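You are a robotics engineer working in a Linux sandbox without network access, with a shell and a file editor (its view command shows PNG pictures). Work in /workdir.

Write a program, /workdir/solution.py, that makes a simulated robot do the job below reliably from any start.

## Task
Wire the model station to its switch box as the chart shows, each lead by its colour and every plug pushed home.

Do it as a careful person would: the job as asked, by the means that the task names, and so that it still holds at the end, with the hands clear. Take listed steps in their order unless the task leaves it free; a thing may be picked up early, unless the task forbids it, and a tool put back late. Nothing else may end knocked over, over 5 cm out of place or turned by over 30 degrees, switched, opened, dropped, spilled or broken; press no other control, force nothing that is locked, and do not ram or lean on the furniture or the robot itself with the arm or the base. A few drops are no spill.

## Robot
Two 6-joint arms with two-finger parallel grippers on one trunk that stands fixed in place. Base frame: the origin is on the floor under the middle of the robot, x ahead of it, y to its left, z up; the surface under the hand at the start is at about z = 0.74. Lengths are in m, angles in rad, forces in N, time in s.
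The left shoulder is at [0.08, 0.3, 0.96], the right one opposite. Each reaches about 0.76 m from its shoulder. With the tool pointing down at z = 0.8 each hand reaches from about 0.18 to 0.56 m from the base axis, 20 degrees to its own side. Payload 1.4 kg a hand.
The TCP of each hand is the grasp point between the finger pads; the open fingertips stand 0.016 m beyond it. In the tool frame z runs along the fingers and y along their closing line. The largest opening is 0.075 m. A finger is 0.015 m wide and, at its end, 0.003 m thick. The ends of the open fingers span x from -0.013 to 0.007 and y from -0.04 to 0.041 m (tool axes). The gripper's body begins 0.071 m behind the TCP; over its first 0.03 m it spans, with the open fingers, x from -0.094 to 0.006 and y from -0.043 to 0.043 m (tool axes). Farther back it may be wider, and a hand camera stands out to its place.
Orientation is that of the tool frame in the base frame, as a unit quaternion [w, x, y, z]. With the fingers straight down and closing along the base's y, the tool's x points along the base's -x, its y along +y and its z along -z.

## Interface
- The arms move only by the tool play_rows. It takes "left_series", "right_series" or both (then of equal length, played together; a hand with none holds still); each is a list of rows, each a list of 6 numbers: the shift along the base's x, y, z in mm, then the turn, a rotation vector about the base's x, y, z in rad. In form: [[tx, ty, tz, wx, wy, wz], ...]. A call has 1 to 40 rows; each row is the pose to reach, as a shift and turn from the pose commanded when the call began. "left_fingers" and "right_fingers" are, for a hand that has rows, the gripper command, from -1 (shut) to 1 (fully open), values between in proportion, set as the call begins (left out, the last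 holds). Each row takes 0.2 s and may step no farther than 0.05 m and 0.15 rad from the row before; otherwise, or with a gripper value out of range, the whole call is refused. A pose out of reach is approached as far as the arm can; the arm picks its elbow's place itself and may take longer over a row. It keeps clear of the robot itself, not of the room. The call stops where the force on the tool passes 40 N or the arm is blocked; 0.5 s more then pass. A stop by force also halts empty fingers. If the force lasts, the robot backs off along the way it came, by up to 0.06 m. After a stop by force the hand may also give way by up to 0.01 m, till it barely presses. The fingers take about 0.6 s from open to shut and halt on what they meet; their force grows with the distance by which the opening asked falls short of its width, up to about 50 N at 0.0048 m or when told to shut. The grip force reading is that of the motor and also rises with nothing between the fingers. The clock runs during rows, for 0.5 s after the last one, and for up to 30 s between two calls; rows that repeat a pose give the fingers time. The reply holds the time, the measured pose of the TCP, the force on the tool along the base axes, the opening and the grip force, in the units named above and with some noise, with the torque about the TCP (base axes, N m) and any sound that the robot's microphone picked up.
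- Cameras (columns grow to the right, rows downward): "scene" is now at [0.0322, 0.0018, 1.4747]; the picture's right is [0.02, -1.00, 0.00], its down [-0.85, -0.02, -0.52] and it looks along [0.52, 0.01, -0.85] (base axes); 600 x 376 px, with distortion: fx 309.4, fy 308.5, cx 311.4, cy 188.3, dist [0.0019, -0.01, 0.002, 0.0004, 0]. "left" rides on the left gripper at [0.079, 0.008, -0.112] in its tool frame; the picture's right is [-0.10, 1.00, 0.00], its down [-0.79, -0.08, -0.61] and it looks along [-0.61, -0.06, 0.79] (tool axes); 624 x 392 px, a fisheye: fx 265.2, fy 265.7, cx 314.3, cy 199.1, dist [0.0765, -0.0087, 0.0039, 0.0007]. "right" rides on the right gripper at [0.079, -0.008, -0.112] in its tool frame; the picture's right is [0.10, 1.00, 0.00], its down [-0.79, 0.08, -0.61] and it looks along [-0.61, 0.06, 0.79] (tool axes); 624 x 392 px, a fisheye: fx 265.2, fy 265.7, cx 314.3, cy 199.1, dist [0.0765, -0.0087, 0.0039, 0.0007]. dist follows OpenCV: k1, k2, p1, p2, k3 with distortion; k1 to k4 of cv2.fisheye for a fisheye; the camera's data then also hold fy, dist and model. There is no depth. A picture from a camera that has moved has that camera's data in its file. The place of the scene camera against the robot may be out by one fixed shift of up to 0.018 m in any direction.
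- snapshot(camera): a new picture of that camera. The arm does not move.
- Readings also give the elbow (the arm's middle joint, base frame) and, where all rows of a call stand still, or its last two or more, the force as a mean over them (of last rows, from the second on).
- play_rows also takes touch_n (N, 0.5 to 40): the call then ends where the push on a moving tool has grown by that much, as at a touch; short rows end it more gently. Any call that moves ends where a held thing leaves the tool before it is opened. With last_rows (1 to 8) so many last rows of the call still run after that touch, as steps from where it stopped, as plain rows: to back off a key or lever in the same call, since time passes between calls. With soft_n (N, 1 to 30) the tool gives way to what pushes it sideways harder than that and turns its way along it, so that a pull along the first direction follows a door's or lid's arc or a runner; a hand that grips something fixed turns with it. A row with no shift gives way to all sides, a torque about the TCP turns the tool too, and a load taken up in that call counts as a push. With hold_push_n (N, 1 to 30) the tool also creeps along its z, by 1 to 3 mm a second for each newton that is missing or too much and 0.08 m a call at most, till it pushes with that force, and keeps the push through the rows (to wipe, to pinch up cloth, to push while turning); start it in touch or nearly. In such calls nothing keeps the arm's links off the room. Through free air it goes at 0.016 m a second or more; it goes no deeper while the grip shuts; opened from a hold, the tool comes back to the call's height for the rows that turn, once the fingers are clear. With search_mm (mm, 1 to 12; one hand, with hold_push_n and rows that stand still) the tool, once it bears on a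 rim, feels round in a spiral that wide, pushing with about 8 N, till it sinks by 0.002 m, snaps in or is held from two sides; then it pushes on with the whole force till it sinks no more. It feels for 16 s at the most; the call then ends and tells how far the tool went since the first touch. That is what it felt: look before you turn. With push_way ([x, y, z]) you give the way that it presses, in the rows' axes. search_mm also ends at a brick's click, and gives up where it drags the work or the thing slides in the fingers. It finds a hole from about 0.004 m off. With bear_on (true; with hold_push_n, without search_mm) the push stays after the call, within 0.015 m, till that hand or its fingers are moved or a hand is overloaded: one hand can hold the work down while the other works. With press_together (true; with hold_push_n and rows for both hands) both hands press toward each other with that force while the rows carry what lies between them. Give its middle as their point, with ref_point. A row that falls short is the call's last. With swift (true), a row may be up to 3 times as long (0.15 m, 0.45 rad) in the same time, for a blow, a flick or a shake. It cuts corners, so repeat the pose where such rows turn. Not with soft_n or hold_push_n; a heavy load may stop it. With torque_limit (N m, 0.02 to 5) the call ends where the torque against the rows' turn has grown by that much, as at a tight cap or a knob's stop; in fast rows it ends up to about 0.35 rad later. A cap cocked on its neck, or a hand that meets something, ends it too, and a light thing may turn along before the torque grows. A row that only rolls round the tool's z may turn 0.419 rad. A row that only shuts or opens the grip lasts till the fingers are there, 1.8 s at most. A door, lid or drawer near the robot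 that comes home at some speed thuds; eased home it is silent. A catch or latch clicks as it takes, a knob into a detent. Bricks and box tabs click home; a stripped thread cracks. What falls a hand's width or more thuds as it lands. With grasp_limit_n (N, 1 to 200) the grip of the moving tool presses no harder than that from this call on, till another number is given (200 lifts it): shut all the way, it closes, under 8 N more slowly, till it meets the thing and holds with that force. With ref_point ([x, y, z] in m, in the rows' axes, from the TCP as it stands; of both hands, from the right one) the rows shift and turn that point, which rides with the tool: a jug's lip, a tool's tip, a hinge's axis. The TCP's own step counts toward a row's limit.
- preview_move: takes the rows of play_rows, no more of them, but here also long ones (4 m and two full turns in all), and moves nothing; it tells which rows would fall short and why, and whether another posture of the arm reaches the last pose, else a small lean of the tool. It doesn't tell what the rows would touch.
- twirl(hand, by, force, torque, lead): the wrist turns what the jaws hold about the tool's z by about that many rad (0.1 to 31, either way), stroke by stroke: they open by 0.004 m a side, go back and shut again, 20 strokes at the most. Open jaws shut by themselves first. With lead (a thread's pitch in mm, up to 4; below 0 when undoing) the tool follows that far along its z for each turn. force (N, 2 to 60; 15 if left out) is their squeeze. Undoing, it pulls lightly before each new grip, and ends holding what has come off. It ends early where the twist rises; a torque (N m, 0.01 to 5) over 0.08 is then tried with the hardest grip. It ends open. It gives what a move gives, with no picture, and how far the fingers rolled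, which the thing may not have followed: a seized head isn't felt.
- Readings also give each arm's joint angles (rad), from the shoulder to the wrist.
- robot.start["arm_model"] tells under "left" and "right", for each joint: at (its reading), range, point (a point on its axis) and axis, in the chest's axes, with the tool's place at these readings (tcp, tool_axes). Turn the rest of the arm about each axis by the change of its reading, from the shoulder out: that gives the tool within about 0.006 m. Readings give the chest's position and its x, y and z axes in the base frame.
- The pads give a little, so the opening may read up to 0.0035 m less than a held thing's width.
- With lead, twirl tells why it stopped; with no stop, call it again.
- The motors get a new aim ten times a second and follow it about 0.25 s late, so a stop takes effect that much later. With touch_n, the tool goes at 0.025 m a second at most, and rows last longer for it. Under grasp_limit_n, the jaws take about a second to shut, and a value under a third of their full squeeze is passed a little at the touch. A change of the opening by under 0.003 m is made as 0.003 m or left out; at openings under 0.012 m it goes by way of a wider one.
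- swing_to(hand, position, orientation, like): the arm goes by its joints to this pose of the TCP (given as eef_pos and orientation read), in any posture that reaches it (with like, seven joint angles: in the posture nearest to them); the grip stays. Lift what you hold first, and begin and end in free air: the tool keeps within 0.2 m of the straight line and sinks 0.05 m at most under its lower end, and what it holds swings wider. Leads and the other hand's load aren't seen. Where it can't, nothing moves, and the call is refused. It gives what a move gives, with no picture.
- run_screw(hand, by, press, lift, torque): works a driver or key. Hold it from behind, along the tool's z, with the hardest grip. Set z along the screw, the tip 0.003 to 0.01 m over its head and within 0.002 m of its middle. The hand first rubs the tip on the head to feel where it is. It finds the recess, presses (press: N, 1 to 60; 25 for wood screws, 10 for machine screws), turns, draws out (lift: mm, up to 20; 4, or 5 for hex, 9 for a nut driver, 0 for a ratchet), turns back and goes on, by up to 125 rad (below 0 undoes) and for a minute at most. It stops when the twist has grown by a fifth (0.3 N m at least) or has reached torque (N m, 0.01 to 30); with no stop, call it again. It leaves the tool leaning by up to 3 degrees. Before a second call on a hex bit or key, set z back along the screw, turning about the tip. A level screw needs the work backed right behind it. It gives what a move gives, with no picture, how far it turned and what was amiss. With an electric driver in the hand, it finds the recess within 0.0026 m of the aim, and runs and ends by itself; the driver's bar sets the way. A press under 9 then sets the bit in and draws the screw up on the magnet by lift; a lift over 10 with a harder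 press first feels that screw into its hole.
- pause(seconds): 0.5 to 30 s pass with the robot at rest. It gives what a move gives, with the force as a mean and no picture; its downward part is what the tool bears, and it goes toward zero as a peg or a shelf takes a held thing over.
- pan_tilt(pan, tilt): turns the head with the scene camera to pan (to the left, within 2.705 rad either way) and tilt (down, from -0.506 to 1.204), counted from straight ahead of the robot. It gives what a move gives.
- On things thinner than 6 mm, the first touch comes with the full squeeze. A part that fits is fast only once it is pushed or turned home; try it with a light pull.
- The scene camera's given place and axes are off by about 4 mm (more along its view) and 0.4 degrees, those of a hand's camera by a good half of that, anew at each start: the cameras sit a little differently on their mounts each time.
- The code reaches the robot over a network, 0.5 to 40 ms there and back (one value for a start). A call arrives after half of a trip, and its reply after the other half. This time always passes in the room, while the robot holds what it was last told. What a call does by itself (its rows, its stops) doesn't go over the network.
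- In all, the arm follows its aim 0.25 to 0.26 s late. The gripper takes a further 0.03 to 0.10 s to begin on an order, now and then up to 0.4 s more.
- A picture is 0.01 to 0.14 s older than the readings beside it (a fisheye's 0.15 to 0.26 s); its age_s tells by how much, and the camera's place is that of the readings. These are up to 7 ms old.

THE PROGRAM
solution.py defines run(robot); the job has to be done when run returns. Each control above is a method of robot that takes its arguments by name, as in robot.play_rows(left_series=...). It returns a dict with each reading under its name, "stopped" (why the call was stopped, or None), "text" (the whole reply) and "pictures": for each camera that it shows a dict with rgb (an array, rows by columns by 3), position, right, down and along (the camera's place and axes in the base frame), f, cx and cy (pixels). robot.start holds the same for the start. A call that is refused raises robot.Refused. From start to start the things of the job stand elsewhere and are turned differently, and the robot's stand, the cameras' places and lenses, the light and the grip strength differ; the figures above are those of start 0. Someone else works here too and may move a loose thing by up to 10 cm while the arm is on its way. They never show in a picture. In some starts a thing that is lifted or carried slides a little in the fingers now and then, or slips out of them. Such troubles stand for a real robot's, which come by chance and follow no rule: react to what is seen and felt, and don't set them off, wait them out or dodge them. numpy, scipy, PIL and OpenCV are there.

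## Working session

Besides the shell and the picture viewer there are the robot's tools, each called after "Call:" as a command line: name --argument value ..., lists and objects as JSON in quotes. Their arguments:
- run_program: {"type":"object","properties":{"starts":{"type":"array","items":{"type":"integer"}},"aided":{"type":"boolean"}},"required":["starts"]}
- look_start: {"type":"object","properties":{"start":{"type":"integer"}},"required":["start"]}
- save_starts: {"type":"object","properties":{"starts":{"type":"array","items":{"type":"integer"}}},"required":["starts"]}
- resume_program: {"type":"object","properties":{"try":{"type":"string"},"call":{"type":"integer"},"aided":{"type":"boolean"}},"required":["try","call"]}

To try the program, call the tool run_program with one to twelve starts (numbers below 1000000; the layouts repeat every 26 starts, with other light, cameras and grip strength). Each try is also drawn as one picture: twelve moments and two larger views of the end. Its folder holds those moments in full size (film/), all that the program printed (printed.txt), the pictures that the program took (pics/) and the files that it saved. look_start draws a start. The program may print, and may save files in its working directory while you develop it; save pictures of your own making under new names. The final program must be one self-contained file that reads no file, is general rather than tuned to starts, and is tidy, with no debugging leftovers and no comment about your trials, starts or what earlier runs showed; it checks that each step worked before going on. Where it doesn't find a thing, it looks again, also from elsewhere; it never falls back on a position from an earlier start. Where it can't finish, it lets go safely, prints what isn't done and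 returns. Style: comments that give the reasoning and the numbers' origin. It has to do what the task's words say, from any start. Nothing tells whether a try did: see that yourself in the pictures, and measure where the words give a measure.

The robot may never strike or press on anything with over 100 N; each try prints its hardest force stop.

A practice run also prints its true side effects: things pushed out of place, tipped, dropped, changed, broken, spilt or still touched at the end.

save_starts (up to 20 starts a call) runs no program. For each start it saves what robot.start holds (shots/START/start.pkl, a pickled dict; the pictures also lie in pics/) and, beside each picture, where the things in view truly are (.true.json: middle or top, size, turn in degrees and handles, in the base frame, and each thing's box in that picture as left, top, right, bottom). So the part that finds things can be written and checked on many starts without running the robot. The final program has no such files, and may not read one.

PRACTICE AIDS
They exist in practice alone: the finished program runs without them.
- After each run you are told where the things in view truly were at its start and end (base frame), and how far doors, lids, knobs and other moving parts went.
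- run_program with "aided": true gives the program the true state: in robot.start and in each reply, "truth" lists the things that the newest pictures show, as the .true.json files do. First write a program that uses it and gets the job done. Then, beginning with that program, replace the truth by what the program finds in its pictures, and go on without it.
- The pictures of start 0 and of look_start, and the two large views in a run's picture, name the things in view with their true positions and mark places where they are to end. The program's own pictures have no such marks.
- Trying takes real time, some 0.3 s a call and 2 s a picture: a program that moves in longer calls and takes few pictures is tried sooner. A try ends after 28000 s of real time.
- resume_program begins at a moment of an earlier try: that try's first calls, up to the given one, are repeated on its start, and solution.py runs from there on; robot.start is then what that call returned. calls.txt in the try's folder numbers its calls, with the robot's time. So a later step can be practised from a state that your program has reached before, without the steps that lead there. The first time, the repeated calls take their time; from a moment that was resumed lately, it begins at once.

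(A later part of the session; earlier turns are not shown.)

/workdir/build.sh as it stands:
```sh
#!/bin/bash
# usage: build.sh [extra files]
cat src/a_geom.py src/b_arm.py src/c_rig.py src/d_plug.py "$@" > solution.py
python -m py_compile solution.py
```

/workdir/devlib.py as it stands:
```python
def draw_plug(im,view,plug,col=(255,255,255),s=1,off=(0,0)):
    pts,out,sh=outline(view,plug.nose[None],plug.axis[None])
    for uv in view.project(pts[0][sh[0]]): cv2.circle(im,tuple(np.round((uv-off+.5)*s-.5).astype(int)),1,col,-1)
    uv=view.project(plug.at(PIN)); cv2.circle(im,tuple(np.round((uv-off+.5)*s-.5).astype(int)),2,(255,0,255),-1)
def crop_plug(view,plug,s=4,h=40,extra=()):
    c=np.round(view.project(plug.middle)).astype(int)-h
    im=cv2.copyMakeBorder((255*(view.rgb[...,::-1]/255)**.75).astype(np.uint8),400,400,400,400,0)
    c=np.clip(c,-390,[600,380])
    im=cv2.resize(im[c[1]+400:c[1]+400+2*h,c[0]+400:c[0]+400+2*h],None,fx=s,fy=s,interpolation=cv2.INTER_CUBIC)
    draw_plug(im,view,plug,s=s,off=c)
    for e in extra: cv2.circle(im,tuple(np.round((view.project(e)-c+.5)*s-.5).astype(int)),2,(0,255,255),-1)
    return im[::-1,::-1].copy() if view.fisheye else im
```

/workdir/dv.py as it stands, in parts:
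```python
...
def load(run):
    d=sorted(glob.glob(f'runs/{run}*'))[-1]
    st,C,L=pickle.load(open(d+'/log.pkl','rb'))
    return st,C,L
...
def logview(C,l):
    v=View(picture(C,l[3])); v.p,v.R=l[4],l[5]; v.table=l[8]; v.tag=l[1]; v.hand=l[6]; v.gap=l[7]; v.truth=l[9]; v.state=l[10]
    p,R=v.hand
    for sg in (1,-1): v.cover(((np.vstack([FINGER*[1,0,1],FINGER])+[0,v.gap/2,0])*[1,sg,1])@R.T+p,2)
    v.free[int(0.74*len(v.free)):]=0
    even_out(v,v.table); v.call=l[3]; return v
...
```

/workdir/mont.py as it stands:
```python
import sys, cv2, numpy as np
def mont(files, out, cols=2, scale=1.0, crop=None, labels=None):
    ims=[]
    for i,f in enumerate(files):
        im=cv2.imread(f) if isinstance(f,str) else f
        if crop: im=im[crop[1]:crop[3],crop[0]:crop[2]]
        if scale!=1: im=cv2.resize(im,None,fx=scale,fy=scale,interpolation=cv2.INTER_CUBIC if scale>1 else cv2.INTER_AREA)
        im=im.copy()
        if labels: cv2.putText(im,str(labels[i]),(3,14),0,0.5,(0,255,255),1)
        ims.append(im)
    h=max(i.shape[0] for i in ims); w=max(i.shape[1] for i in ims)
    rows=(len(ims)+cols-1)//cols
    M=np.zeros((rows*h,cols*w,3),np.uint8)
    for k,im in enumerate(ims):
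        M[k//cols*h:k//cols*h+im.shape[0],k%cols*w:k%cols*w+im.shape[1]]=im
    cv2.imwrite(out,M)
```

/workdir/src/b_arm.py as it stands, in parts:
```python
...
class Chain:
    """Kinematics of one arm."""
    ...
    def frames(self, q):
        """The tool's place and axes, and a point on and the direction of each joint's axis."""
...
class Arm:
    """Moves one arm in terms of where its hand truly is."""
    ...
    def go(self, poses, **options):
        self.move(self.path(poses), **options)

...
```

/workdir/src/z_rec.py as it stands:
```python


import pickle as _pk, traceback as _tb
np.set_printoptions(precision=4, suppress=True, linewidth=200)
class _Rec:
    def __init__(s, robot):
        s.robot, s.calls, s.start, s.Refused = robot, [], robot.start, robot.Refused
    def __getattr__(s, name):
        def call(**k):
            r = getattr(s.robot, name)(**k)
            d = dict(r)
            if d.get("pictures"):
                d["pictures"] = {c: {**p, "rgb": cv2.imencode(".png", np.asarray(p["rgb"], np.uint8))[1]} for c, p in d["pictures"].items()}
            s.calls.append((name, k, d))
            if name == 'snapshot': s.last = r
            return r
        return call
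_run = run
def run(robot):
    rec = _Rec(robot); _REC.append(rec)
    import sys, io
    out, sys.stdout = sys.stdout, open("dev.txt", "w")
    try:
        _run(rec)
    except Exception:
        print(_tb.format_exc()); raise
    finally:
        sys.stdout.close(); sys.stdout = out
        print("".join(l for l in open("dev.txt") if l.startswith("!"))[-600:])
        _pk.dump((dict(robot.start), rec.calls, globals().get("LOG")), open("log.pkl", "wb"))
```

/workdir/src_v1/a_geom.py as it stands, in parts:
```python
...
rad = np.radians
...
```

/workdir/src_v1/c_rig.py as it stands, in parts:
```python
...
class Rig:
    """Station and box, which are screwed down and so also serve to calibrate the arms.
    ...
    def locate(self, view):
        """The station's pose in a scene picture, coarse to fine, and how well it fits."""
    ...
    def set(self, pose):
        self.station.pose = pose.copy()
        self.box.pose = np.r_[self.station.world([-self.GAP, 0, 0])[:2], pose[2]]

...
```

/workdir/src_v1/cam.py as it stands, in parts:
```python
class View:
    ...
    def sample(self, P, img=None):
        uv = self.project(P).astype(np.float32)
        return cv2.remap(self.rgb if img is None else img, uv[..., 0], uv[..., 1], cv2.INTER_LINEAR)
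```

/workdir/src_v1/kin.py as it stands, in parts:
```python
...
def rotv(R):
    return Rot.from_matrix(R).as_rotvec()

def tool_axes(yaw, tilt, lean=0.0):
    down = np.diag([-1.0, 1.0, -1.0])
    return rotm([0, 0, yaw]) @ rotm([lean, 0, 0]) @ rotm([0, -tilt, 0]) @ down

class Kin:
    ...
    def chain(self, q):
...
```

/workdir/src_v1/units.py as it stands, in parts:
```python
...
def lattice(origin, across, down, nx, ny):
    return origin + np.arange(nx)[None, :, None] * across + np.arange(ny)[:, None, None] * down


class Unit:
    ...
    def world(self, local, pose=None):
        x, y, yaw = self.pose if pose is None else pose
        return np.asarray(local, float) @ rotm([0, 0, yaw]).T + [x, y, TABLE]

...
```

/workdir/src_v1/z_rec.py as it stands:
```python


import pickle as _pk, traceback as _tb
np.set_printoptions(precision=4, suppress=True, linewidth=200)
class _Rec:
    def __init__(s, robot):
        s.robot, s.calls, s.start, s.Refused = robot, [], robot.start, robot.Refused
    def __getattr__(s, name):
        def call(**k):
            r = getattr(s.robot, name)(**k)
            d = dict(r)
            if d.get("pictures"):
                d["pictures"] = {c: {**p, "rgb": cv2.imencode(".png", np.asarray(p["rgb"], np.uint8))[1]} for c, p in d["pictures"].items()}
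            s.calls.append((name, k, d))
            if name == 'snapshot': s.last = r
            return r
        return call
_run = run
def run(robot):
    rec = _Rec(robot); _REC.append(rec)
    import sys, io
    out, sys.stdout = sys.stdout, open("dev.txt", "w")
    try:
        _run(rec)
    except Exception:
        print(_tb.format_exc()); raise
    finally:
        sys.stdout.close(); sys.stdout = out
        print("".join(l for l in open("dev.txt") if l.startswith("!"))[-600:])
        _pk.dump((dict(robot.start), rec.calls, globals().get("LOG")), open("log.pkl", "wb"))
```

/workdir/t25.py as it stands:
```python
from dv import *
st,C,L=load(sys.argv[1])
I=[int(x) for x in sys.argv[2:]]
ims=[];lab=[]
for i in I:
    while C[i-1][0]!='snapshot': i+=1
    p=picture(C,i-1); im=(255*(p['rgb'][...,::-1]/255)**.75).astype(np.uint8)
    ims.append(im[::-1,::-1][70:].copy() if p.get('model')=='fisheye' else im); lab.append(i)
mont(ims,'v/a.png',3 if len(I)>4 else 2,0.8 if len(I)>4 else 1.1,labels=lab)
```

```bash
cd /workdir; awk '$1>=218 && $1<=312' runs/014_start4/dev.txt | grep -v " spot \| options " | cut -c1-170; echo; awk '$1>=498 && $1<=604' runs/014_start21/dev.txt | grep -v " spot \| options " | cut -c1-170; python t25.py 014_start4 223 254 313 430 455 484
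```

```text
218 grip purple (0 1) right body 0.008 [35.0 0.0 0.0] True [0.5823 -0.3015 0.7459] (0 0 1 1 0 0)
222 plug [0.5827 -0.2988 0.7429] [0.3653 0.9309 -0.0005] 0.5469 
229 down [-0.5 -0.2 2.9] [-3.1 0.2 5.5]
231 held [-0.0071 0.0000 0.0207] [-0.8192 0.0000 0.5734] 0.0108
253 touch [2.3 15.9 -0.8] [-6.7 0.1 2.6]
254 nose [-0.0071 0.0000 0.0207] [-0.0068 0.0007 0.0180] 0.4389 True 
266 poke [0.0000 0.0000] [-0.4639 -0.1135 0.9190] [3.9 0.9 0.0] [7.8 1.4 -0.1] 0.5299 [-10.0 -1.0 0.6]
267 push 11 [8.8 1.6 -0.4] [-14.4 0.1 0.4] 
268 push 14 [9.3 1.9 -0.6] [-15.8 0.4 1.9] 
269 eased [9.6 0.9 -0.0] 0.0108 
277 push 8 [10.2 -0.2 -0.6] [-9.8 -0.4 1.2] 
278 push 12 [10.0 0.0 -0.4] [-14.3 -0.1 2.8] 
279 push 16 [11.3 0.4 -0.8] [-16.2 -0.4 1.1] 
280 push 19 [11.6 0.6 -0.9] [-21.2 -0.7 1.8] 
281 push 22 [11.7 0.8 -0.8] [-22.2 -0.5 2.0] 
282 eased [11.9 -0.6 -0.3] 0.0108 
287 push 10 [11.9 0.8 -0.4] [-13.0 -0.9 0.8] 
288 push 16 [11.9 1.3 -0.7] [-19.5 0.3 2.6] 
289 push 22 [11.6 1.6 -0.8] [-23.1 -0.5 -2.2] 
290 eased [12.1 0.8 0.0] 0.0108 
297 push 10 [11.6 0.9 -0.3] [-9.5 1.2 1.0] 
298 push 16 [11.7 1.3 -0.7] [-15.3 -0.3 1.1] 
299 push 22 [11.6 1.6 -0.8] [-20.3 1.2 0.4] 
300 eased [12.2 0.1 -0.1] 0.0108 
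304 lay [0.3866 -0.2098 0.7460] 0 0.6167

498 grip purple (0 1) right body 0.008 [35.0 0.0 0.0] True [0.5891 -0.1966 0.7460] (0 0 0 0 0 0)
502 plug [0.5899 -0.1904 0.7416] [0.2767 0.9609 -0.0005] 0.4571 
509 down [-0.5 0.9 2.2] [2.3 -0.7 5.0]
511 held [-0.0068 0.0000 0.0196] [-0.8187 -0.0000 0.5742] 0.0107
532 touch [-0.9 15.6 -1.7] [-6.8 -0.2 0.1]
533 nose [-0.0068 0.0000 0.0196] [-0.0089 -0.0000 0.0210] 0.3131 True 
544 poke [0.0000 0.0000] [-1.0 -0.1 1.8] [1.8 0.8 -0.7] [1.8 0.8 -0.7] 1.599 [-6.7 -1.0 -2.2]
555 poke [0.0000 -0.5000] [-1.3 -0.0 -0.5] [4.3 1.2 -0.7] [7.8 1.4 -1.1] 1.599 [-9.7 -1.6 -0.6]
556 push 11 [8.3 1.5 -1.4] [-13.3 -0.2 -0.1] 
557 push 14 [9.0 1.9 -1.6] [-14.6 1.2 2.3] 
558 eased [9.6 0.7 -0.8] 0.0107 
566 push 8 [9.3 0.9 -0.5] [-8.3 0.2 0.9] 
567 push 12 [9.2 1.0 -1.0] [-14.5 0.1 1.4] 
568 push 16 [10.5 1.4 -1.0] [-14.2 1.1 1.6] 
569 push 19 [10.7 1.5 -1.2] [-21.7 -1.4 0.4] 
570 push 22 [10.6 1.7 -1.5] [-23.1 -0.9 1.1] 
571 eased [10.9 0.6 0.0] 0.0115 
579 push 10 [11.2 0.6 -1.0] [-10.4 -0.9 0.1] 
580 push 16 [10.7 1.0 -1.6] [-17.1 0.4 0.4] 
581 push 22 [10.9 1.4 -1.6] [-20.0 1.7 -2.7] 
582 eased [11.4 0.6 -0.4] 0.0115 
590 push 10 [10.9 0.9 -0.8] [-10.3 1.4 -0.1] 
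591 push 16 [10.8 1.4 -1.1] [-15.8 0.9 0.6] 
592 push 22 [10.6 1.6 -1.5] [-20.1 0.6 -0.3] 
593 eased [11.5 -0.2 0.0] 0.0115 
597 lay [0.4940 -0.0975 0.7460] 0 0.7219
```

View /workdir/v/a.png

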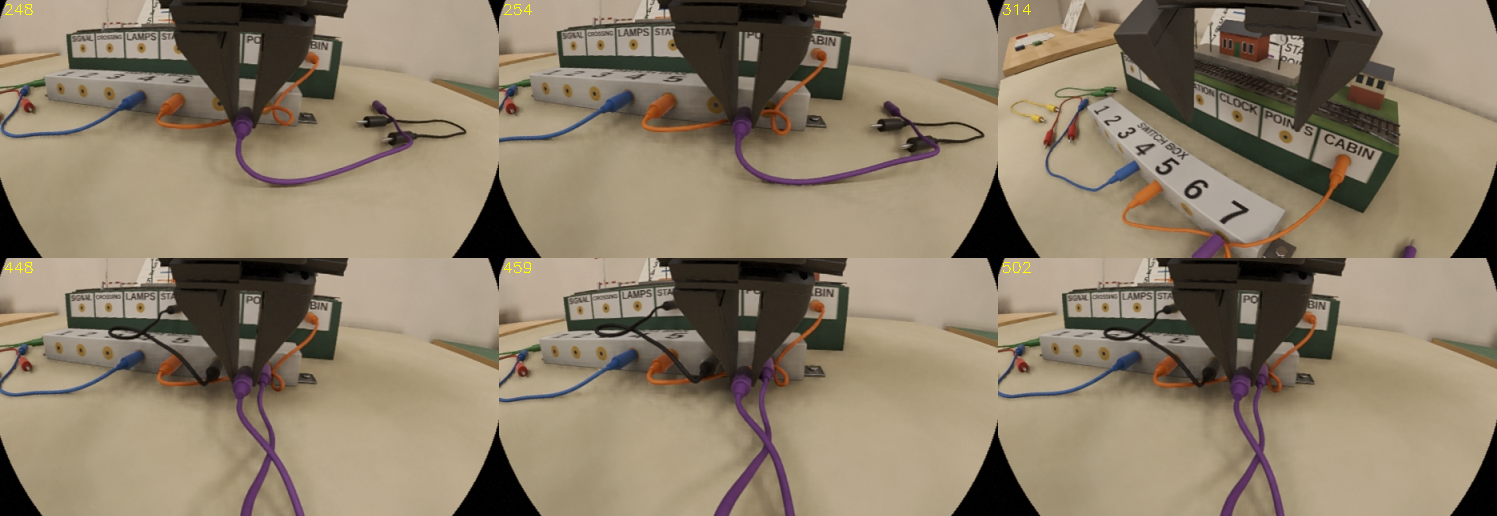

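```bash
cd /workdir; cat > t34.py <<'E'
from dv import *
st,C,L=load(sys.argv[1])
last={}
for i,(n,k,d) in enumerate(C):
    for t in d.get('truth') or []:
        if 'plug' in t['name'] and t['centre'][2]>0.75 and t['tilt']>85:
            key=(t['name'],round(t['centre'][2],1)==0.8 and t['centre'][2]>0.78)
            c=tuple(t['centre'])
            if abs(c[2]-.758)<.0015 or abs(c[2]-.798)<.0015:
                if last.get(key)!=c: print(i+1,t['name'],c,t['tilt']); last[key]=c
E
python t34.py 014_start21 | sort -s -k2,2; python - <<'E'
from dv import *
st,C,L=load('014_start4')
for i in list(range(486,494))+list(range(1419,1426))+list(range(1125,1131))+list(range(539,546)):
    n,k,d=C[i-1]
    s='right' if 'right_series' in k else 'left'
    if n=='play_rows': print(i,s,len(k[s+'_series']),k.get(s+'_fingers'),d[s+'_eef_pos'],d[s+'_force'],d[s+'_finger_gap'],d[s+'_grip_force'],d['stopped'])
E
grep -h " held " runs/014_start4/dev.txt | awk '$NF<0.009'
```

```text
891 blue plug (0.436, 0.101, 0.757) 90
896 blue plug (0.441, 0.101, 0.757) 90
897 blue plug (0.444, 0.1, 0.759) 91
898 blue plug (0.445, 0.1, 0.759) 91
899 blue plug (0.445, 0.1, 0.758) 91
900 blue plug (0.449, 0.1, 0.758) 91
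901 blue plug (0.454, 0.1, 0.758) 91
902 blue plug (0.459, 0.1, 0.758) 91
935 blue plug (0.539, 0.174, 0.798) 90
936 blue plug (0.544, 0.174, 0.797) 90
937 blue plug (0.549, 0.175, 0.797) 90
938 blue plug (0.55, 0.175, 0.797) 90
945 blue plug (0.547, 0.161, 0.798) 90
947 blue plug (0.548, 0.161, 0.798) 90
948 blue plug (0.549, 0.161, 0.798) 90
949 blue plug (0.55, 0.16, 0.798) 90
950 blue plug (0.555, 0.162, 0.798) 90
951 blue plug (0.559, 0.162, 0.798) 90
952 blue plug (0.561, 0.162, 0.798) 90
953 blue plug (0.562, 0.162, 0.798) 90
963 blue plug (0.563, 0.162, 0.798) 89
1446 blue plug (0.564, 0.162, 0.798) 90
1470 blue plug (0.564, 0.162, 0.799) 88
1472 blue plug (0.564, 0.162, 0.798) 89
1488 blue plug (0.564, 0.162, 0.797) 92
1489 blue plug (0.564, 0.162, 0.798) 91
73 green plug (0.424, 0.16, 0.759) 90
88 green plug (0.445, 0.14, 0.758) 90
90 green plug (0.446, 0.141, 0.759) 90
91 green plug (0.447, 0.142, 0.758) 90
92 green plug (0.45, 0.142, 0.758) 90
93 green plug (0.454, 0.142, 0.758) 91
94 green plug (0.459, 0.142, 0.758) 91
123 green plug (0.529, 0.054, 0.798) 90
136 green plug (0.547, 0.036, 0.798) 90
138 green plug (0.546, 0.037, 0.797) 90
140 green plug (0.551, 0.038, 0.797) 90
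141 green plug (0.555, 0.038, 0.798) 90
142 green plug (0.559, 0.038, 0.798) 91
143 green plug (0.56, 0.038, 0.798) 90
144 green plug (0.562, 0.038, 0.798) 90
155 green plug (0.564, 0.038, 0.798) 90
184 orange plug (0.427, 0.041, 0.758) 90
198 orange plug (0.441, 0.057, 0.757) 91
199 orange plug (0.443, 0.059, 0.759) 91
200 orange plug (0.443, 0.058, 0.759) 91
201 orange plug (0.446, 0.058, 0.758) 91
202 orange plug (0.45, 0.058, 0.758) 91
203 orange plug (0.454, 0.058, 0.757) 91
204 orange plug (0.459, 0.058, 0.757) 92
205 orange plug (0.459, 0.058, 0.758) 91
233 orange plug (0.539, -0.07, 0.797) 90
235 orange plug (0.549, -0.071, 0.798) 90
236 orange plug (0.55, -0.071, 0.797) 90
243 orange plug (0.546, -0.087, 0.798) 90
246 orange plug (0.55, -0.086, 0.799) 90
247 orange plug (0.551, -0.086, 0.797) 90
248 orange plug (0.555, -0.086, 0.798) 91
249 orange plug (0.558, -0.086, 0.798) 91
250 orange plug (0.559, -0.086, 0.798) 91
251 orange plug (0.563, -0.086, 0.798) 91
252 orange plug (0.562, -0.086, 0.798) 90
990 red plug (0.424, 0.212, 0.758) 89
1004 red plug (0.441, 0.226, 0.757) 89
1007 red plug (0.445, 0.227, 0.758) 90
1008 red plug (0.449, 0.226, 0.758) 90
1009 red plug (0.453, 0.226, 0.758) 90
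1010 red plug (0.454, 0.226, 0.758) 90
1022 red plug (0.455, 0.226, 0.758) 90
1023 red plug (0.459, 0.226, 0.758) 90
1065 red plug (0.548, 0.224, 0.798) 90
1068 red plug (0.55, 0.224, 0.798) 90
1069 red plug (0.554, 0.224, 0.798) 91
1070 red plug (0.559, 0.224, 0.798) 91
1071 red plug (0.562, 0.224, 0.798) 91
1072 red plug (0.564, 0.224, 0.798) 90
415 yellow plug (0.424, 0.2, 0.757) 90
424 yellow plug (0.436, 0.185, 0.757) 90
429 yellow plug (0.443, 0.183, 0.757) 90
430 yellow plug (0.444, 0.183, 0.758) 90
432 yellow plug (0.446, 0.183, 0.759) 90
433 yellow plug (0.446, 0.184, 0.759) 90
435 yellow plug (0.437, 0.185, 0.759) 90
438 yellow plug (0.441, 0.184, 0.759) 90
439 yellow plug (0.442, 0.183, 0.759) 90
440 yellow plug (0.444, 0.182, 0.759) 90
442 yellow plug (0.446, 0.183, 0.759) 90
443 yellow plug (0.451, 0.184, 0.758) 90
444 yellow plug (0.455, 0.184, 0.758) 90
445 yellow plug (0.459, 0.184, 0.758) 90
482 yellow plug (0.546, 0.286, 0.797) 91
485 yellow plug (0.547, 0.286, 0.798) 91
487 yellow plug (0.55, 0.286, 0.799) 90
488 yellow plug (0.551, 0.287, 0.798) 90
489 yellow plug (0.554, 0.286, 0.798) 91
490 yellow plug (0.558, 0.286, 0.798) 91
491 yellow plug (0.559, 0.286, 0.798) 91
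492 yellow plug (0.563, 0.286, 0.798) 90
486 right 2 None [0.3976, -0.212, 0.7616] [-0.8, 1.1, 0.9] 0.028 0.1 None
487 right 2 None [0.3982, -0.2125, 0.7567] [-0.7, 0.5, 1.0] 0.028 0.0 None
488 right 2 None [0.3982, -0.2118, 0.7515] [0.0, -0.3, 0.9] 0.028 0.1 None
489 right 2 None [0.3982, -0.2117, 0.7511] [-3.3, -1.3, 6.9] 0.028 0.0 None
490 right 5 None [0.3982, -0.2129, 0.7509] [-4.3, -0.2, 13.0] 0.028 0.0 None
491 right 6 -1.0 [0.4016, -0.211, 0.7518] [0.6, -0.4, -0.3] 0.0108 58.2 stopped in row 2 (right hand): the force on the tool passed its limit at 40 N (the readings are from after the stop); the commanded pose is now the measured one
492 right 3 None [0.3964, -0.212, 0.7732] [-0.4, -0.4, -1.5] 0.0108 58.3 None
493 right 1 None [0.3918, -0.2132, 0.7909] [0.5, 0.8, -4.4] 0.0108 57.7 None
1419 right 1 None [0.3542, -0.3272, 0.7748] [0.4, 0.7, 1.6] 0.0108 57.9 None
1421 right 2 None [0.3537, -0.3276, 0.7628] [0.9, -0.1, 1.0] 0.0108 58.0 None
1422 right 2 None [0.3535, -0.3284, 0.7545] [0.0, 0.2, 0.3] 0.0108 57.8 None
1423 right 2 None [0.3534, -0.328, 0.7516] [0.0, 1.1, -0.9] 0.0108 58.4 stopped in row 2 (right hand): the force on the tool passed its limit at 40 N (the readings are from after the stop); the commanded pose is now the measured one
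1424 right 6 -0.41333333333333333 [0.3533, -0.3284, 0.7516] [0.1, 0.4, 0.3] 0.022 0.0 None
1425 right 5 None [0.354, -0.3284, 0.7898] [-0.4, -0.2, -1.5] 0.022 0.0 None
1125 left 2 None [0.4543, 0.2722, 0.7663] [-6.7, 1.7, 6.1] 0.02 0.1 None
1126 left 2 None [0.4544, 0.2723, 0.7663] [-5.6, 0.9, 6.4] 0.02 0.0 None
1127 left 4 None [0.4546, 0.2714, 0.7651] [-5.6, 1.6, 14.3] 0.02 0.0 None
1128 left 6 -1.0 [0.4616, 0.2755, 0.7638] [-4.2, 2.5, 10.7] 0.0 44.5 None
1129 left 6 -0.41333333333333333 [0.4533, 0.2698, 0.7647] [-6.9, 1.0, 13.7] 0.0216 0.1 None
1130 left 6 None [0.4509, 0.2698, 0.7999] [5.7, -1.1, -3.0] 0.022 0.1 None
539 left 2 None [0.4119, 0.2144, 0.7551] [0.6, 0.1, 2.1] 0.02 0.1 None
540 left 2 None [0.4119, 0.2147, 0.755] [-1.0, -0.4, 3.4] 0.02 0.1 None
541 left 4 None [0.4117, 0.2142, 0.7544] [-0.1, 0.6, 9.4] 0.02 0.0 None
542 left 6 -1.0 [0.4126, 0.2134, 0.7542] [-0.4, 0.0, 4.0] 0.006 56.5 None
543 left 4 None [0.4112, 0.2139, 0.7734] [0.5, -0.4, 0.2] 0.0056 57.9 None
544 left 2 None [0.4045, 0.1855, 0.7929] [-0.6, 1.1, -2.0] 0.0056 58.5 None
545 left 5 None [0.3677, 0.1868, 0.7953] [5.0, -1.7, -1.9] 0.0056 57.6 None
543 held [-0.0392 0.0000 0.0169] [-0.9961 0.0000 0.0881] 0.0056
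746 held [-0.0394 0.0000 0.0125] [-0.9960 -0.0000 0.0896] 0.0048
875 held [0.0107 0.0000 0.0083] [-0.9960 -0.0000 0.0897] 0.002
1780 held [0.0076 0.0000 0.0090] [-0.8178 0.0000 0.5756] 0.002
```

```bash
cd /workdir; python t25.py 014_start4 481 483 1420 556 560 617 928 933 938; awk '$1>=905 && $1<=945 || $1>=619 && $1<=661' runs/014_start4/dev.txt | grep -v " options " | cut -c1-200
```

```text
619 spot red (([0.3499 0.1679 0.7460] -113 0.91 10 0) ([0.3842 0.1523 0.7460] -118 0.91 10 0))
619 spot yellow (([0.3774 0.2734 0.7460] -69 0.8 10 6.9) ([0.3431 0.2564 0.7460] -66 0.73 10 0.8) ([0.3773 0.2734 0.7462] -69 0.8 10 6.8))
619 spot green (([0.5004 0.2527 0.7460] -52 0.93 10 12) ([0.4775 0.2501 0.7460] -47 0.92 10 12))
619 spot blue (([0.3876 0.0924 0.7459] -84 0.92 -1 0.2))
619 spot purple ()
619 grip yellow (0 1) left body 0.008 [35.0 0.0 0.0] True [0.3431 0.2564 0.7460] (1 1 3 4 0 0)
621 spot yellow (([0.3769 0.2733 0.7461] -69 0.84 -1 11.1) ([0.3430 0.2557 0.7461] -65 0.77 10 1.6))
623 plug [0.3422 0.2573 0.7473] [0.4160 -0.9094 0.0002] 0.7502 (([0.3380 0.2550 0.7460] 90) ([0.3730 0.2720 0.7460] 90))
630 down [-0.5006 -0.5105 -0.1620] [-1.3 0.2 4.6]
632 held [-0.0086 0.0000 0.0181] [-0.8184 -0.0000 0.5747] 0.0108
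647 touch [-2.2 15.0 0.3] [-10.6 2.1 5.5]
648 nose [-0.0086 0.0000 0.0181] [-0.0089 -0.0002 0.0198] 0.3703 True (([0.3950 0.0970 0.7580] 91) ([0.3720 0.2670 0.7460] 90))
660 poke [0.0000 0.0000] [1.3 0.7 0.7] [1.4 0.7 1.0] [1.6 0.7 0.8] -1.026 [-9.4 2.4 3.8]
905 spot red ()
905 spot green ()
905 spot blue ()
905 spot purple (([0.3673 -0.2392 0.7459] -31 0.83 15 0))
905 grip red (1) left body 0.008 [35.0 0.0 0.0] True [0.4206 0.2220 0.7460] (1 4 12 12 7 7)
908 spot red (([0.4204 0.2240 0.7460] 24 0.66 15 1.6))
910 plug [0.4200 0.2240 0.7457] [0.9123 0.4095 -0.0001] 0.4811 (([0.4150 0.2240 0.7460] 90) ([0.4080 0.1260 0.7580] 90))
917 down [-0.8 0.8 2.4] [-4.2 -0.9 10.4]
919 held [-0.0070 0.0000 0.0196] [-0.8179 -0.0000 0.5753] 0.0108
932 touch [0.1 15.1 -1.6] [-8.1 1.8 0.8]
933 nose [-0.0070 0.0000 0.0196] [-0.0090 0.0026 0.0181] 0.5325 True (([0.5000 0.1370 0.7950] 87) ([0.4080 0.1260 0.7580] 90))
944 poke [0.0000 0.0000] [-0.9 -0.4 1.3] [0.7 0.1 -1.4] [0.7 0.1 -1.4] 0.9492 [-4.9 -0.5 1.3]
```

View /workdir/v/a.png

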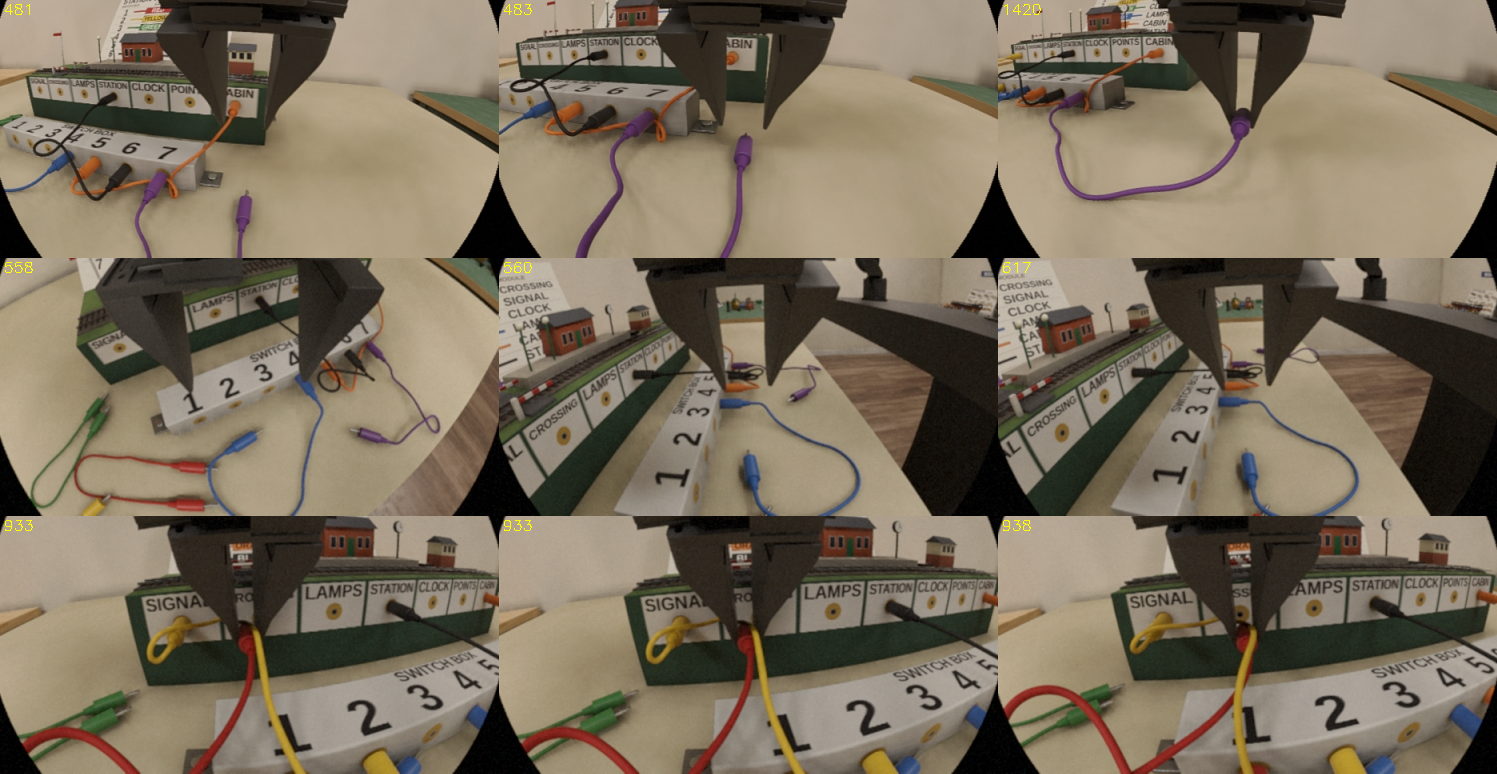

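```bash
cd /workdir; grep -n "^560 spot\|^558 spot blue\|^1114 spot\|^1116 spot\|^1112 spot red\|^1436 spot\|^1434 spot green" runs/014_start4/dev.txt | cut -c1-200; cat > t35.py <<'E'
from dv import *
st,C,L=load(sys.argv[1])
V=[l for l in L if l[0]=='view']
ims=[];lab=[]
for c in map(int,sys.argv[2:]):
    l=min(V,key=lambda l:abs(l[3]+1-c)); v=logview(C,l); print(l[3]+1,l[8])
    im=(255*(v.rgb[...,::-1]/255)**.75).astype(np.uint8)[::-1,::-1][90:]
    cl=cv2.cvtColor((v.clutter*200*v.free+40*v.free).astype(np.uint8),cv2.COLOR_GRAY2BGR)[::-1,::-1][90:]
    ims+=[im.copy(),cl.copy()];lab+=[l[3]+1,'']
mont(ims,'v/a.png',2,1.0,labels=lab)
E
python t35.py 014_start4 560 1114 1116 1436; python - <<'E'
from dv import *
st,C,L=load('014_start4')
ch=Chain(st['arm_model']['right'],np.array(st['chest position']))
print(ch.low,ch.high,ch.points)
for l in L:
    if l[0]=='move' and "robot's body" in C[l[4]][2]['text']:
        p,R,pts,ax=ch.frames(l[2]); print(l[4]+1,l[2],p,R[:,2],'wrist',pts[3],'cam',p+R@[.079,0,-.112])
E
```

```text
310:558 spot blue (([0.3876 0.0920 0.7460] -83 0.92 9 0))
314:560 spot blue (([0.3879 0.0917 0.7459] -83 0.75 9 4.8))
505:1112 spot red (([0.4047 0.1922 0.7460] 12 0.69 17 11.3))
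511:1114 spot red (([0.4048 0.1930 0.7460] 15 0.89 17 0))
515:1116 spot red (([0.4055 0.1934 0.7460] 14 0.59 17 7))
608:1434 spot green (([0.4777 0.2502 0.7460] -47 0.91 23 9.7) ([0.5006 0.2528 0.7460] -53 0.92 23 12) ([0.5006 0.2531 0.7460] -51 0.89 23 11.9))
613:1436 spot green (([0.4775 0.2502 0.7460] -47 0.94 23 12) ([0.5006 0.2528 0.7460] -53 0.95 23 12))
560 [133.6289 121.0938  96.6582]
1114 [133.7695 119.625   92.5938]
1116 [135.875  120.8726  92.4268]
1436 [143.292  127.6055 100.0508]
[-2.5831 -1.5359  0.0349 -1.5359  0.0349 -2.0595] [3.0194 2.0595 3.0543 1.5359 3.1067 2.0595] [[ 0.0601 -0.2999  0.919 ]
 [ 0.0768 -0.3109  0.9599]
 [ 0.0965 -0.3241  1.2228]
 [ 0.3022 -0.4608  1.2744]
 [ 0.3361 -0.4833  1.201 ]
 [ 0.3034 -0.4621  1.1651]]
524 [0.9184 0.4139 2.1534 0.2176 2.0214 0.8366] [ 0.3159 -0.0359  0.7951] [ 0.5369 -0.0147 -0.8435] wrist [ 0.2481 -0.0538  1.0284] cam [ 0.1891 -0.0346  0.8472]
1738 [-0.3006  0.0021  2.7379 -0.147   1.3822 -0.2351] [ 0.3145 -0.3567  0.7952] [ 0.5447  0.0274 -0.8382] wrist [ 0.224  -0.3507  1.0218] cam [ 0.1873 -0.3581  0.8461]
1739 [-0.2776  0.2357  2.7749 -0.4185  1.3973 -0.2137] [ 0.3169 -0.3528  0.7548] [ 0.542   0.0251 -0.84  ] wrist [ 0.2266 -0.3473  0.9814] cam [ 0.1898 -0.3539  0.8061]
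1925 [-0.301   0.0017  2.7389 -0.1477  1.3823 -0.2353] [ 0.3143 -0.3567  0.7951] [ 0.5447  0.0271 -0.8382] wrist [ 0.2237 -0.3507  1.0217] cam [ 0.187  -0.3582  0.846 ]
1926 [-0.2387  0.2302  2.7808 -0.4181  1.4178 -0.1849] [ 0.3165 -0.3445  0.7547] [ 0.5367  0.0262 -0.8434] wrist [ 0.2268 -0.3405  0.9817] cam [ 0.1897 -0.346   0.8068]
1927 [-0.5474  0.0984  1.6472  1.4402  1.5437 -0.5316] [ 0.2636 -0.4448  1.0001] [-0.0237  0.046  -0.9987] wrist [ 0.3143 -0.4548  1.2391] cam [ 0.1872 -0.4487  1.1139]
1928 [-0.5474  0.0984  1.6472  1.4402  1.5437 -0.5316] [ 0.2636 -0.4448  1.0001] [-0.0237  0.046  -0.9987] wrist [ 0.3143 -0.4548  1.2391] cam [ 0.1872 -0.4487  1.1139]
1929 [-0.5474  0.0984  1.6472  1.4402  1.5437 -0.5316] [ 0.2636 -0.4448  1.0001] [-0.0237  0.046  -0.9987] wrist [ 0.3143 -0.4548  1.2391] cam [ 0.1872 -0.4487  1.1139]
1930 [-0.5474  0.0984  1.6472  1.4402  1.5437 -0.5316] [ 0.2636 -0.4448  1.0001] [-0.0237  0.046  -0.9987] wrist [ 0.3143 -0.4548  1.2391] cam [ 0.1872 -0.4487  1.1139]
1931 [ 0.0836  0.2227  2.0509  0.9113  1.5426 -0.9478] [ 0.3297 -0.3085  0.8648] [-0.0456  0.0244 -0.9987] wrist [ 0.3631 -0.2745  1.1047] cam [ 0.2942 -0.379   0.9769]
1932 [-0.5474  0.0984  1.6472  1.4402  1.5437 -0.5316] [ 0.2636 -0.4448  1.0001] [-0.0237  0.046  -0.9987] wrist [ 0.3143 -0.4548  1.2391] cam [ 0.1872 -0.4487  1.1139]
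1933 [-0.0215  0.31    1.9367  0.9382  1.5443 -0.3547] [ 0.3374 -0.3167  0.8661] [-0.0428  0.0273 -0.9987] wrist [ 0.3893 -0.307   1.1048] cam [ 0.2675 -0.3457  0.9805]
2012 [ 0.4075  0.162   2.7257 -0.2722  1.7823  0.3538] [ 0.3131 -0.2125  0.7701] [ 0.5339  0.0018 -0.8456] wrist [ 0.2274 -0.2277  0.9983] cam [ 0.1865 -0.2124  0.8227]
2013 [ 0.4128  0.2619  2.728  -0.3775  1.7894  0.3554] [ 0.3159 -0.2109  0.7539] [ 0.5384 -0.0009 -0.8427] wrist [ 0.2293 -0.2258  0.9817] cam [ 0.1891 -0.2107  0.8058]
2014 [-0.5474  0.0987  1.6472  1.4401  1.5439 -0.5316] [ 0.2636 -0.4448  1.    ] [-0.024   0.0461 -0.9986] wrist [ 0.3144 -0.4549  1.239 ] cam [ 0.1873 -0.4487  1.1138]
```

View /workdir/v/a.png

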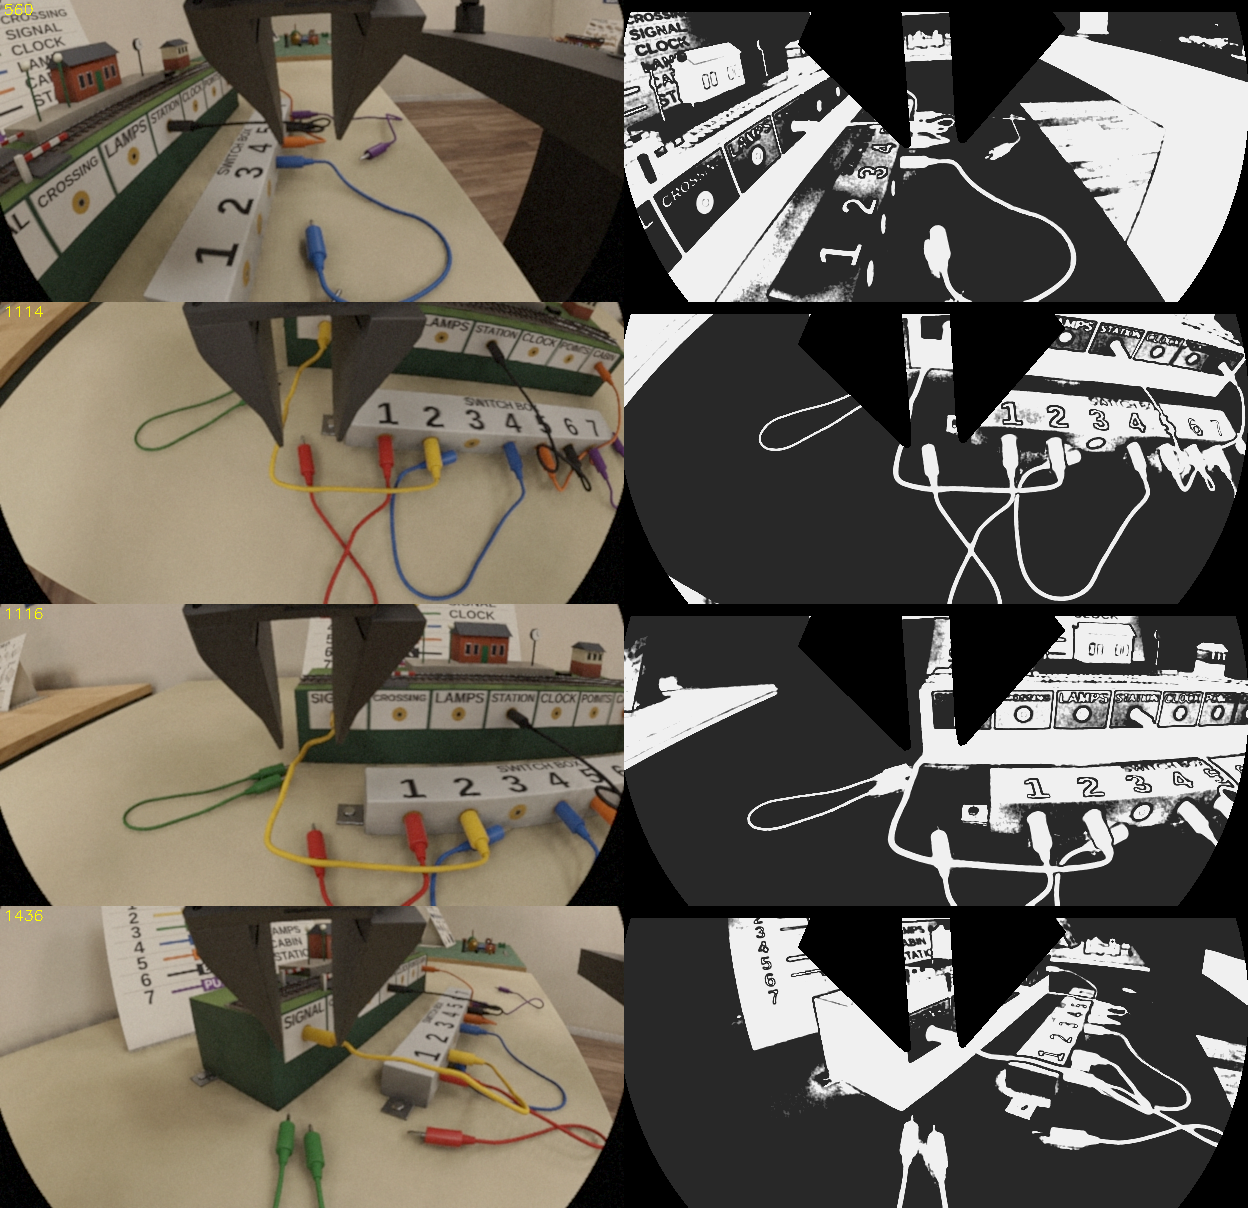

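```bash
cd /workdir; ls shots/0 shots/0/pics; python - <<'E'
import json,glob
t=json.load(open('shots/0/pics/000_scene.true.json'))
print(json.dumps(t)[:1500])
E
cat t29.py
```

```text
shots/0:
pics
start.pkl

shots/0/pics:
000_left.json
000_left.png
000_left.true.json
000_right.json
000_right.png
000_right.true.json
000_scene.json
000_scene.png
000_scene.true.json
{"time_s": 0.0, "things": [{"name": "red lead", "centre": [0.363, 0.259, 0.746], "corners": [[0.343, 0.31, 0.745], [0.349, 0.189, 0.746], [0.387, 0.196, 0.746], [0.376, 0.312, 0.745]], "top_z": 0.751, "box": [184, 215, 233, 236]}, {"name": "red plug", "centre": [0.353, 0.167, 0.746], "size": [0.012, 0.012, 0.05], "yaw": 11.0, "tilt": 90, "foot_top_z": [0.739, 0.753], "box": [233, 226, 254, 233]}, {"name": "red plug", "centre": [0.392, 0.174, 0.746], "size": [0.012, 0.012, 0.05], "yaw": 11.0, "tilt": 90, "foot_top_z": [0.739, 0.753], "box": [232, 213, 252, 219]}, {"name": "yellow lead", "centre": [0.341, 0.337, 0.743], "corners": [[0.3, 0.376, 0.742], [0.363, 0.271, 0.746], [0.395, 0.293, 0.746], [0.322, 0.391, 0.742]], "top_z": 0.746, "box": [151, 214, 203, 249]}, {"name": "yellow plug", "centre": [0.376, 0.252, 0.746], "size": [0.012, 0.012, 0.05], "yaw": 36.0, "tilt": 90, "foot_top_z": [0.74, 0.753], "box": [202, 215, 221, 226]}, {"name": "yellow plug", "centre": [0.408, 0.274, 0.746], "size": [0.012, 0.012, 0.05], "yaw": -153.0, "tilt": 90, "foot_top_z": [0.74, 0.752], "box": [196, 204, 215, 215]}, {"name": "green lead", "centre": [0.514, 0.352, 0.743], "corners": [[0.48, 0.291, 0.746], [0.519, 0.282, 0.746], [0.538, 0.4, 0.742], [0.513, 0.406, 0.742]], "top_z": 0.746, "box": [166, 167, 210, 187]}, {"name": "green plug", "centre": [0.474, 0.268, 0.746], "size": [0.012, 0.012, 0.05], "yaw": 160.0, "tilt": 90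, "foot_top_z": [0.74, 0.752], "box": [204, 185, 222, 191]}, {"name
from dv import *
ims=[]
for s in range(26):
    st=pickle.load(open(f'shots/{s}/start.pkl','rb'))
    v=View(st['pictures']['scene'])
    pts=lattice(np.array([0.74,0.55,TABLE]),np.array([0,-0.0027,0]),np.array([-0.0027,0,0]),400,215)
    ims.append(v.sample(v.rgb,pts)[...,::-1].astype(np.uint8))
mont(ims[:24],'v/a.png',4,1,labels=list(range(26)))
```

```bash
cd /workdir; cat > t36.py <<'E'
from dv import *
ims=[]
P=[]
for s in range(26):
    st=pickle.load(open(f'shots/{s}/start.pkl','rb'))
    v=View(st['pictures']['scene'])
    class R_: start=st
    rig=Rig([None,None]) if s==0 else rig
    pose,sc=rig.locate(v); rig.set(pose); P.append(pose)
    pts=rig.box.world(lattice(np.array([0.27,0.46,0]),np.array([0,-0.0024,0]),np.array([-0.0024,0,0]),384,190))
    im=(255*(v.sample(v.rgb,pts)[...,::-1]/255)**.8).astype(np.uint8).copy()
    for sg in (1,-1):
        cv2.rectangle(im,(int((.46-sg*.24)/.0024),int((.27-.07)/.0024)),(int((.46-sg*.13)/.0024),int((.27+.07)/.0024)),(255,255,255),1)
    ims.append(im)
pickle.dump(P,open('poses.pkl','wb'))
mont(ims[:24],'v/a.png',4,1,labels=list(range(26)))
E
python t36.py
```

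```text
(no output)
```

View /workdir/v/a.png

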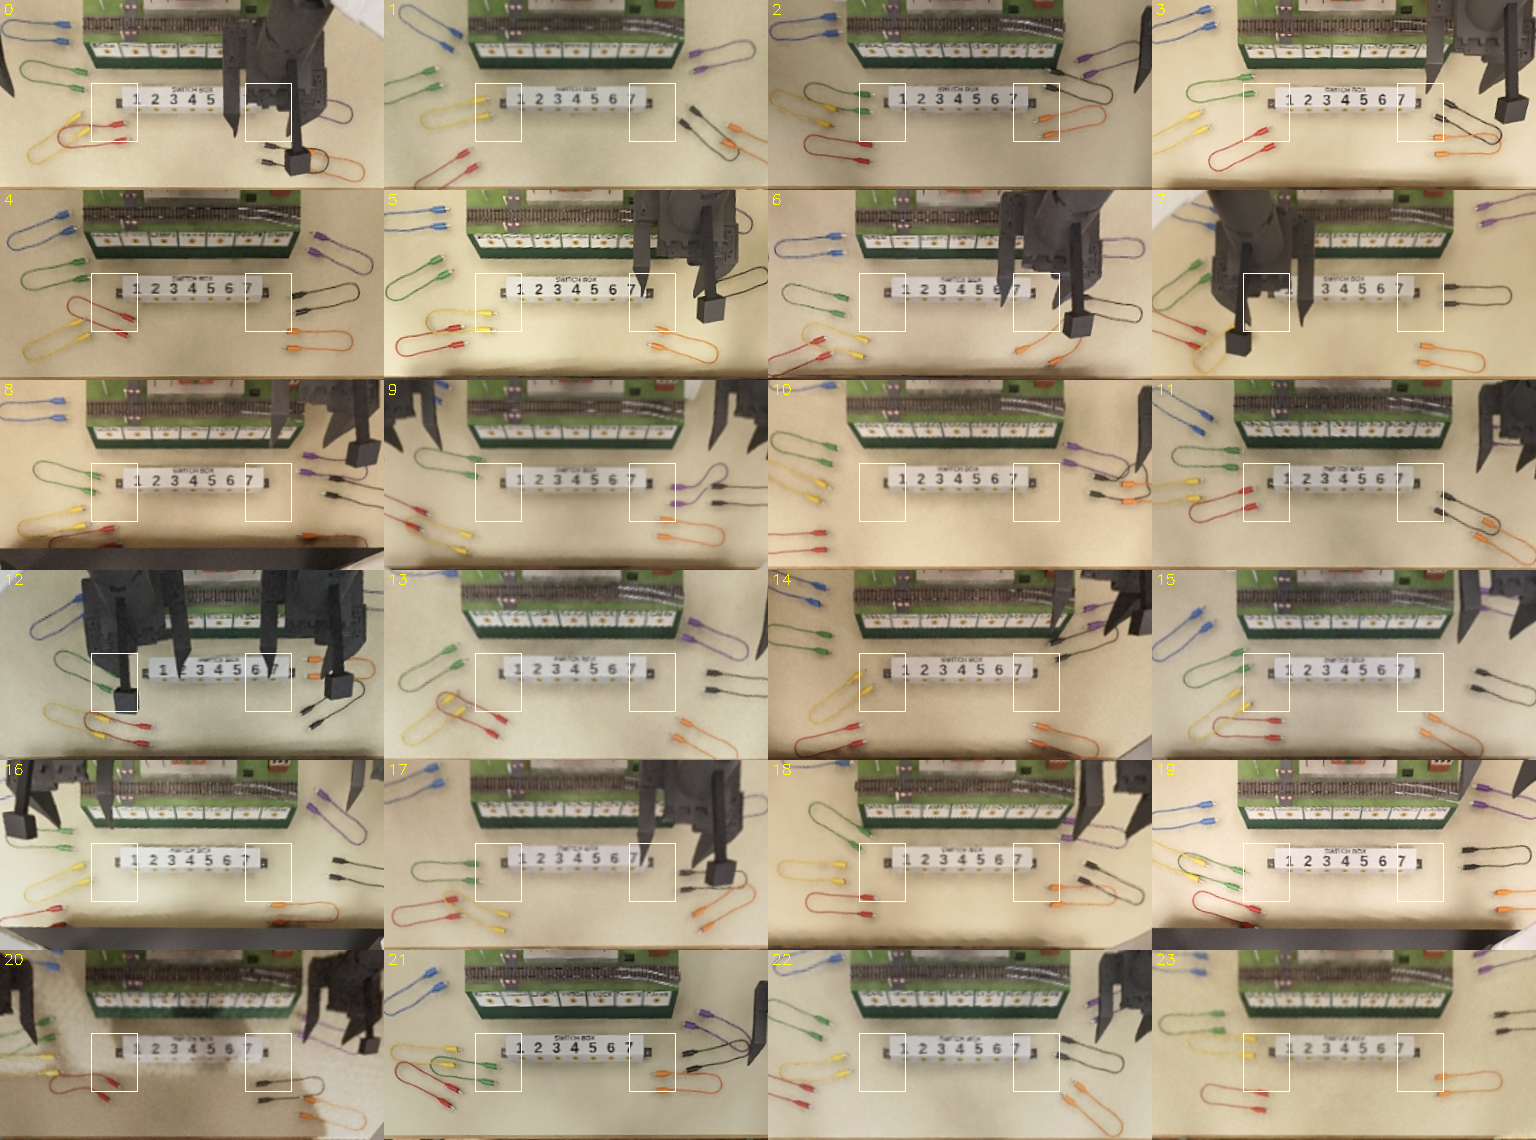

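```bash
cd /workdir
cat > src/exp7.py <<'E'

import re
def run(robot):
    arm = Arm(robot, "left")
    arm.go([(np.array([0.36, 0.2, 0.92]), tool_axes(0, 0))])
    p0, R0 = arm.chain.pose(arm.command)
    first = True
    for y in (0.0, 0.15, 0.3, 0.45):
      for z in (0.752, 0.77, 0.80, 0.85, 0.9):
        for yaw, tilt, lean in ((0, 0, 0), (0, 15, 0), (0, 35, 0), (0, 35, -30), (-45, 35, 0), (-90, 35, 0), (-90, 0, 0)):
            if y != 0.15 and (z not in (0.77,0.85) or lean): continue
            R = tool_axes(rad(yaw), rad(tilt), rad(lean))
            xs = 0.345 - 0.005 * np.arange(40)
            rows = [np.r_[1000 * (np.array([x, y, z]) - p0), rotv(R @ R0.T)].round(4).tolist() for x in xs]
            r = robot.preview_move(left_series=rows)
            if first: print(r["text"], r.keys()); first = False
            print("POSE", y, z, yaw, tilt, lean, r["text"][:420].replace("\n", " "))
E
./build.sh src/exp7.py src/y_dev0.py src/z_rec.py; cat src/y_dev0.py; python -c "
import pickle;print([(i,p.round(3)[:2].tolist()) for i,p in enumerate(pickle.load(open('poses.pkl','rb')))])"
```

```text
LOG = []
_REC = []
def TRACE(arm, q):
    LOG.append(("move", arm.side, q.copy(), arm.q.copy(), len(arm.robot.calls) - 1))
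[(0, [0.524, 0.017]), (1, [0.53, -0.005]), (2, [0.534, 0.103]), (3, [0.486, -0.058]), (4, [0.54, 0.002]), (5, [0.486, 0.046]), (6, [0.472, -0.062]), (7, [0.522, -0.007]), (8, [0.434, -0.06]), (9, [0.468, 0.014]), (10, [0.514, 0.101]), (11, [0.544, 0.0]), (12, [0.48, 0.048]), (13, [0.534, 0.098]), (14, [0.48, -0.094]), (15, [0.474, -0.043]), (16, [0.428, 0.055]), (17, [0.528, -0.05]), (18, [0.476, -0.142]), (19, [0.426, -0.065]), (20, [0.532, -0.05]), (21, [0.578, 0.096]), (22, [0.548, 0.005]), (23, [0.534, 0.0]), (24, [0.518, 0.005]), (25, [0.486, -0.043])]
```

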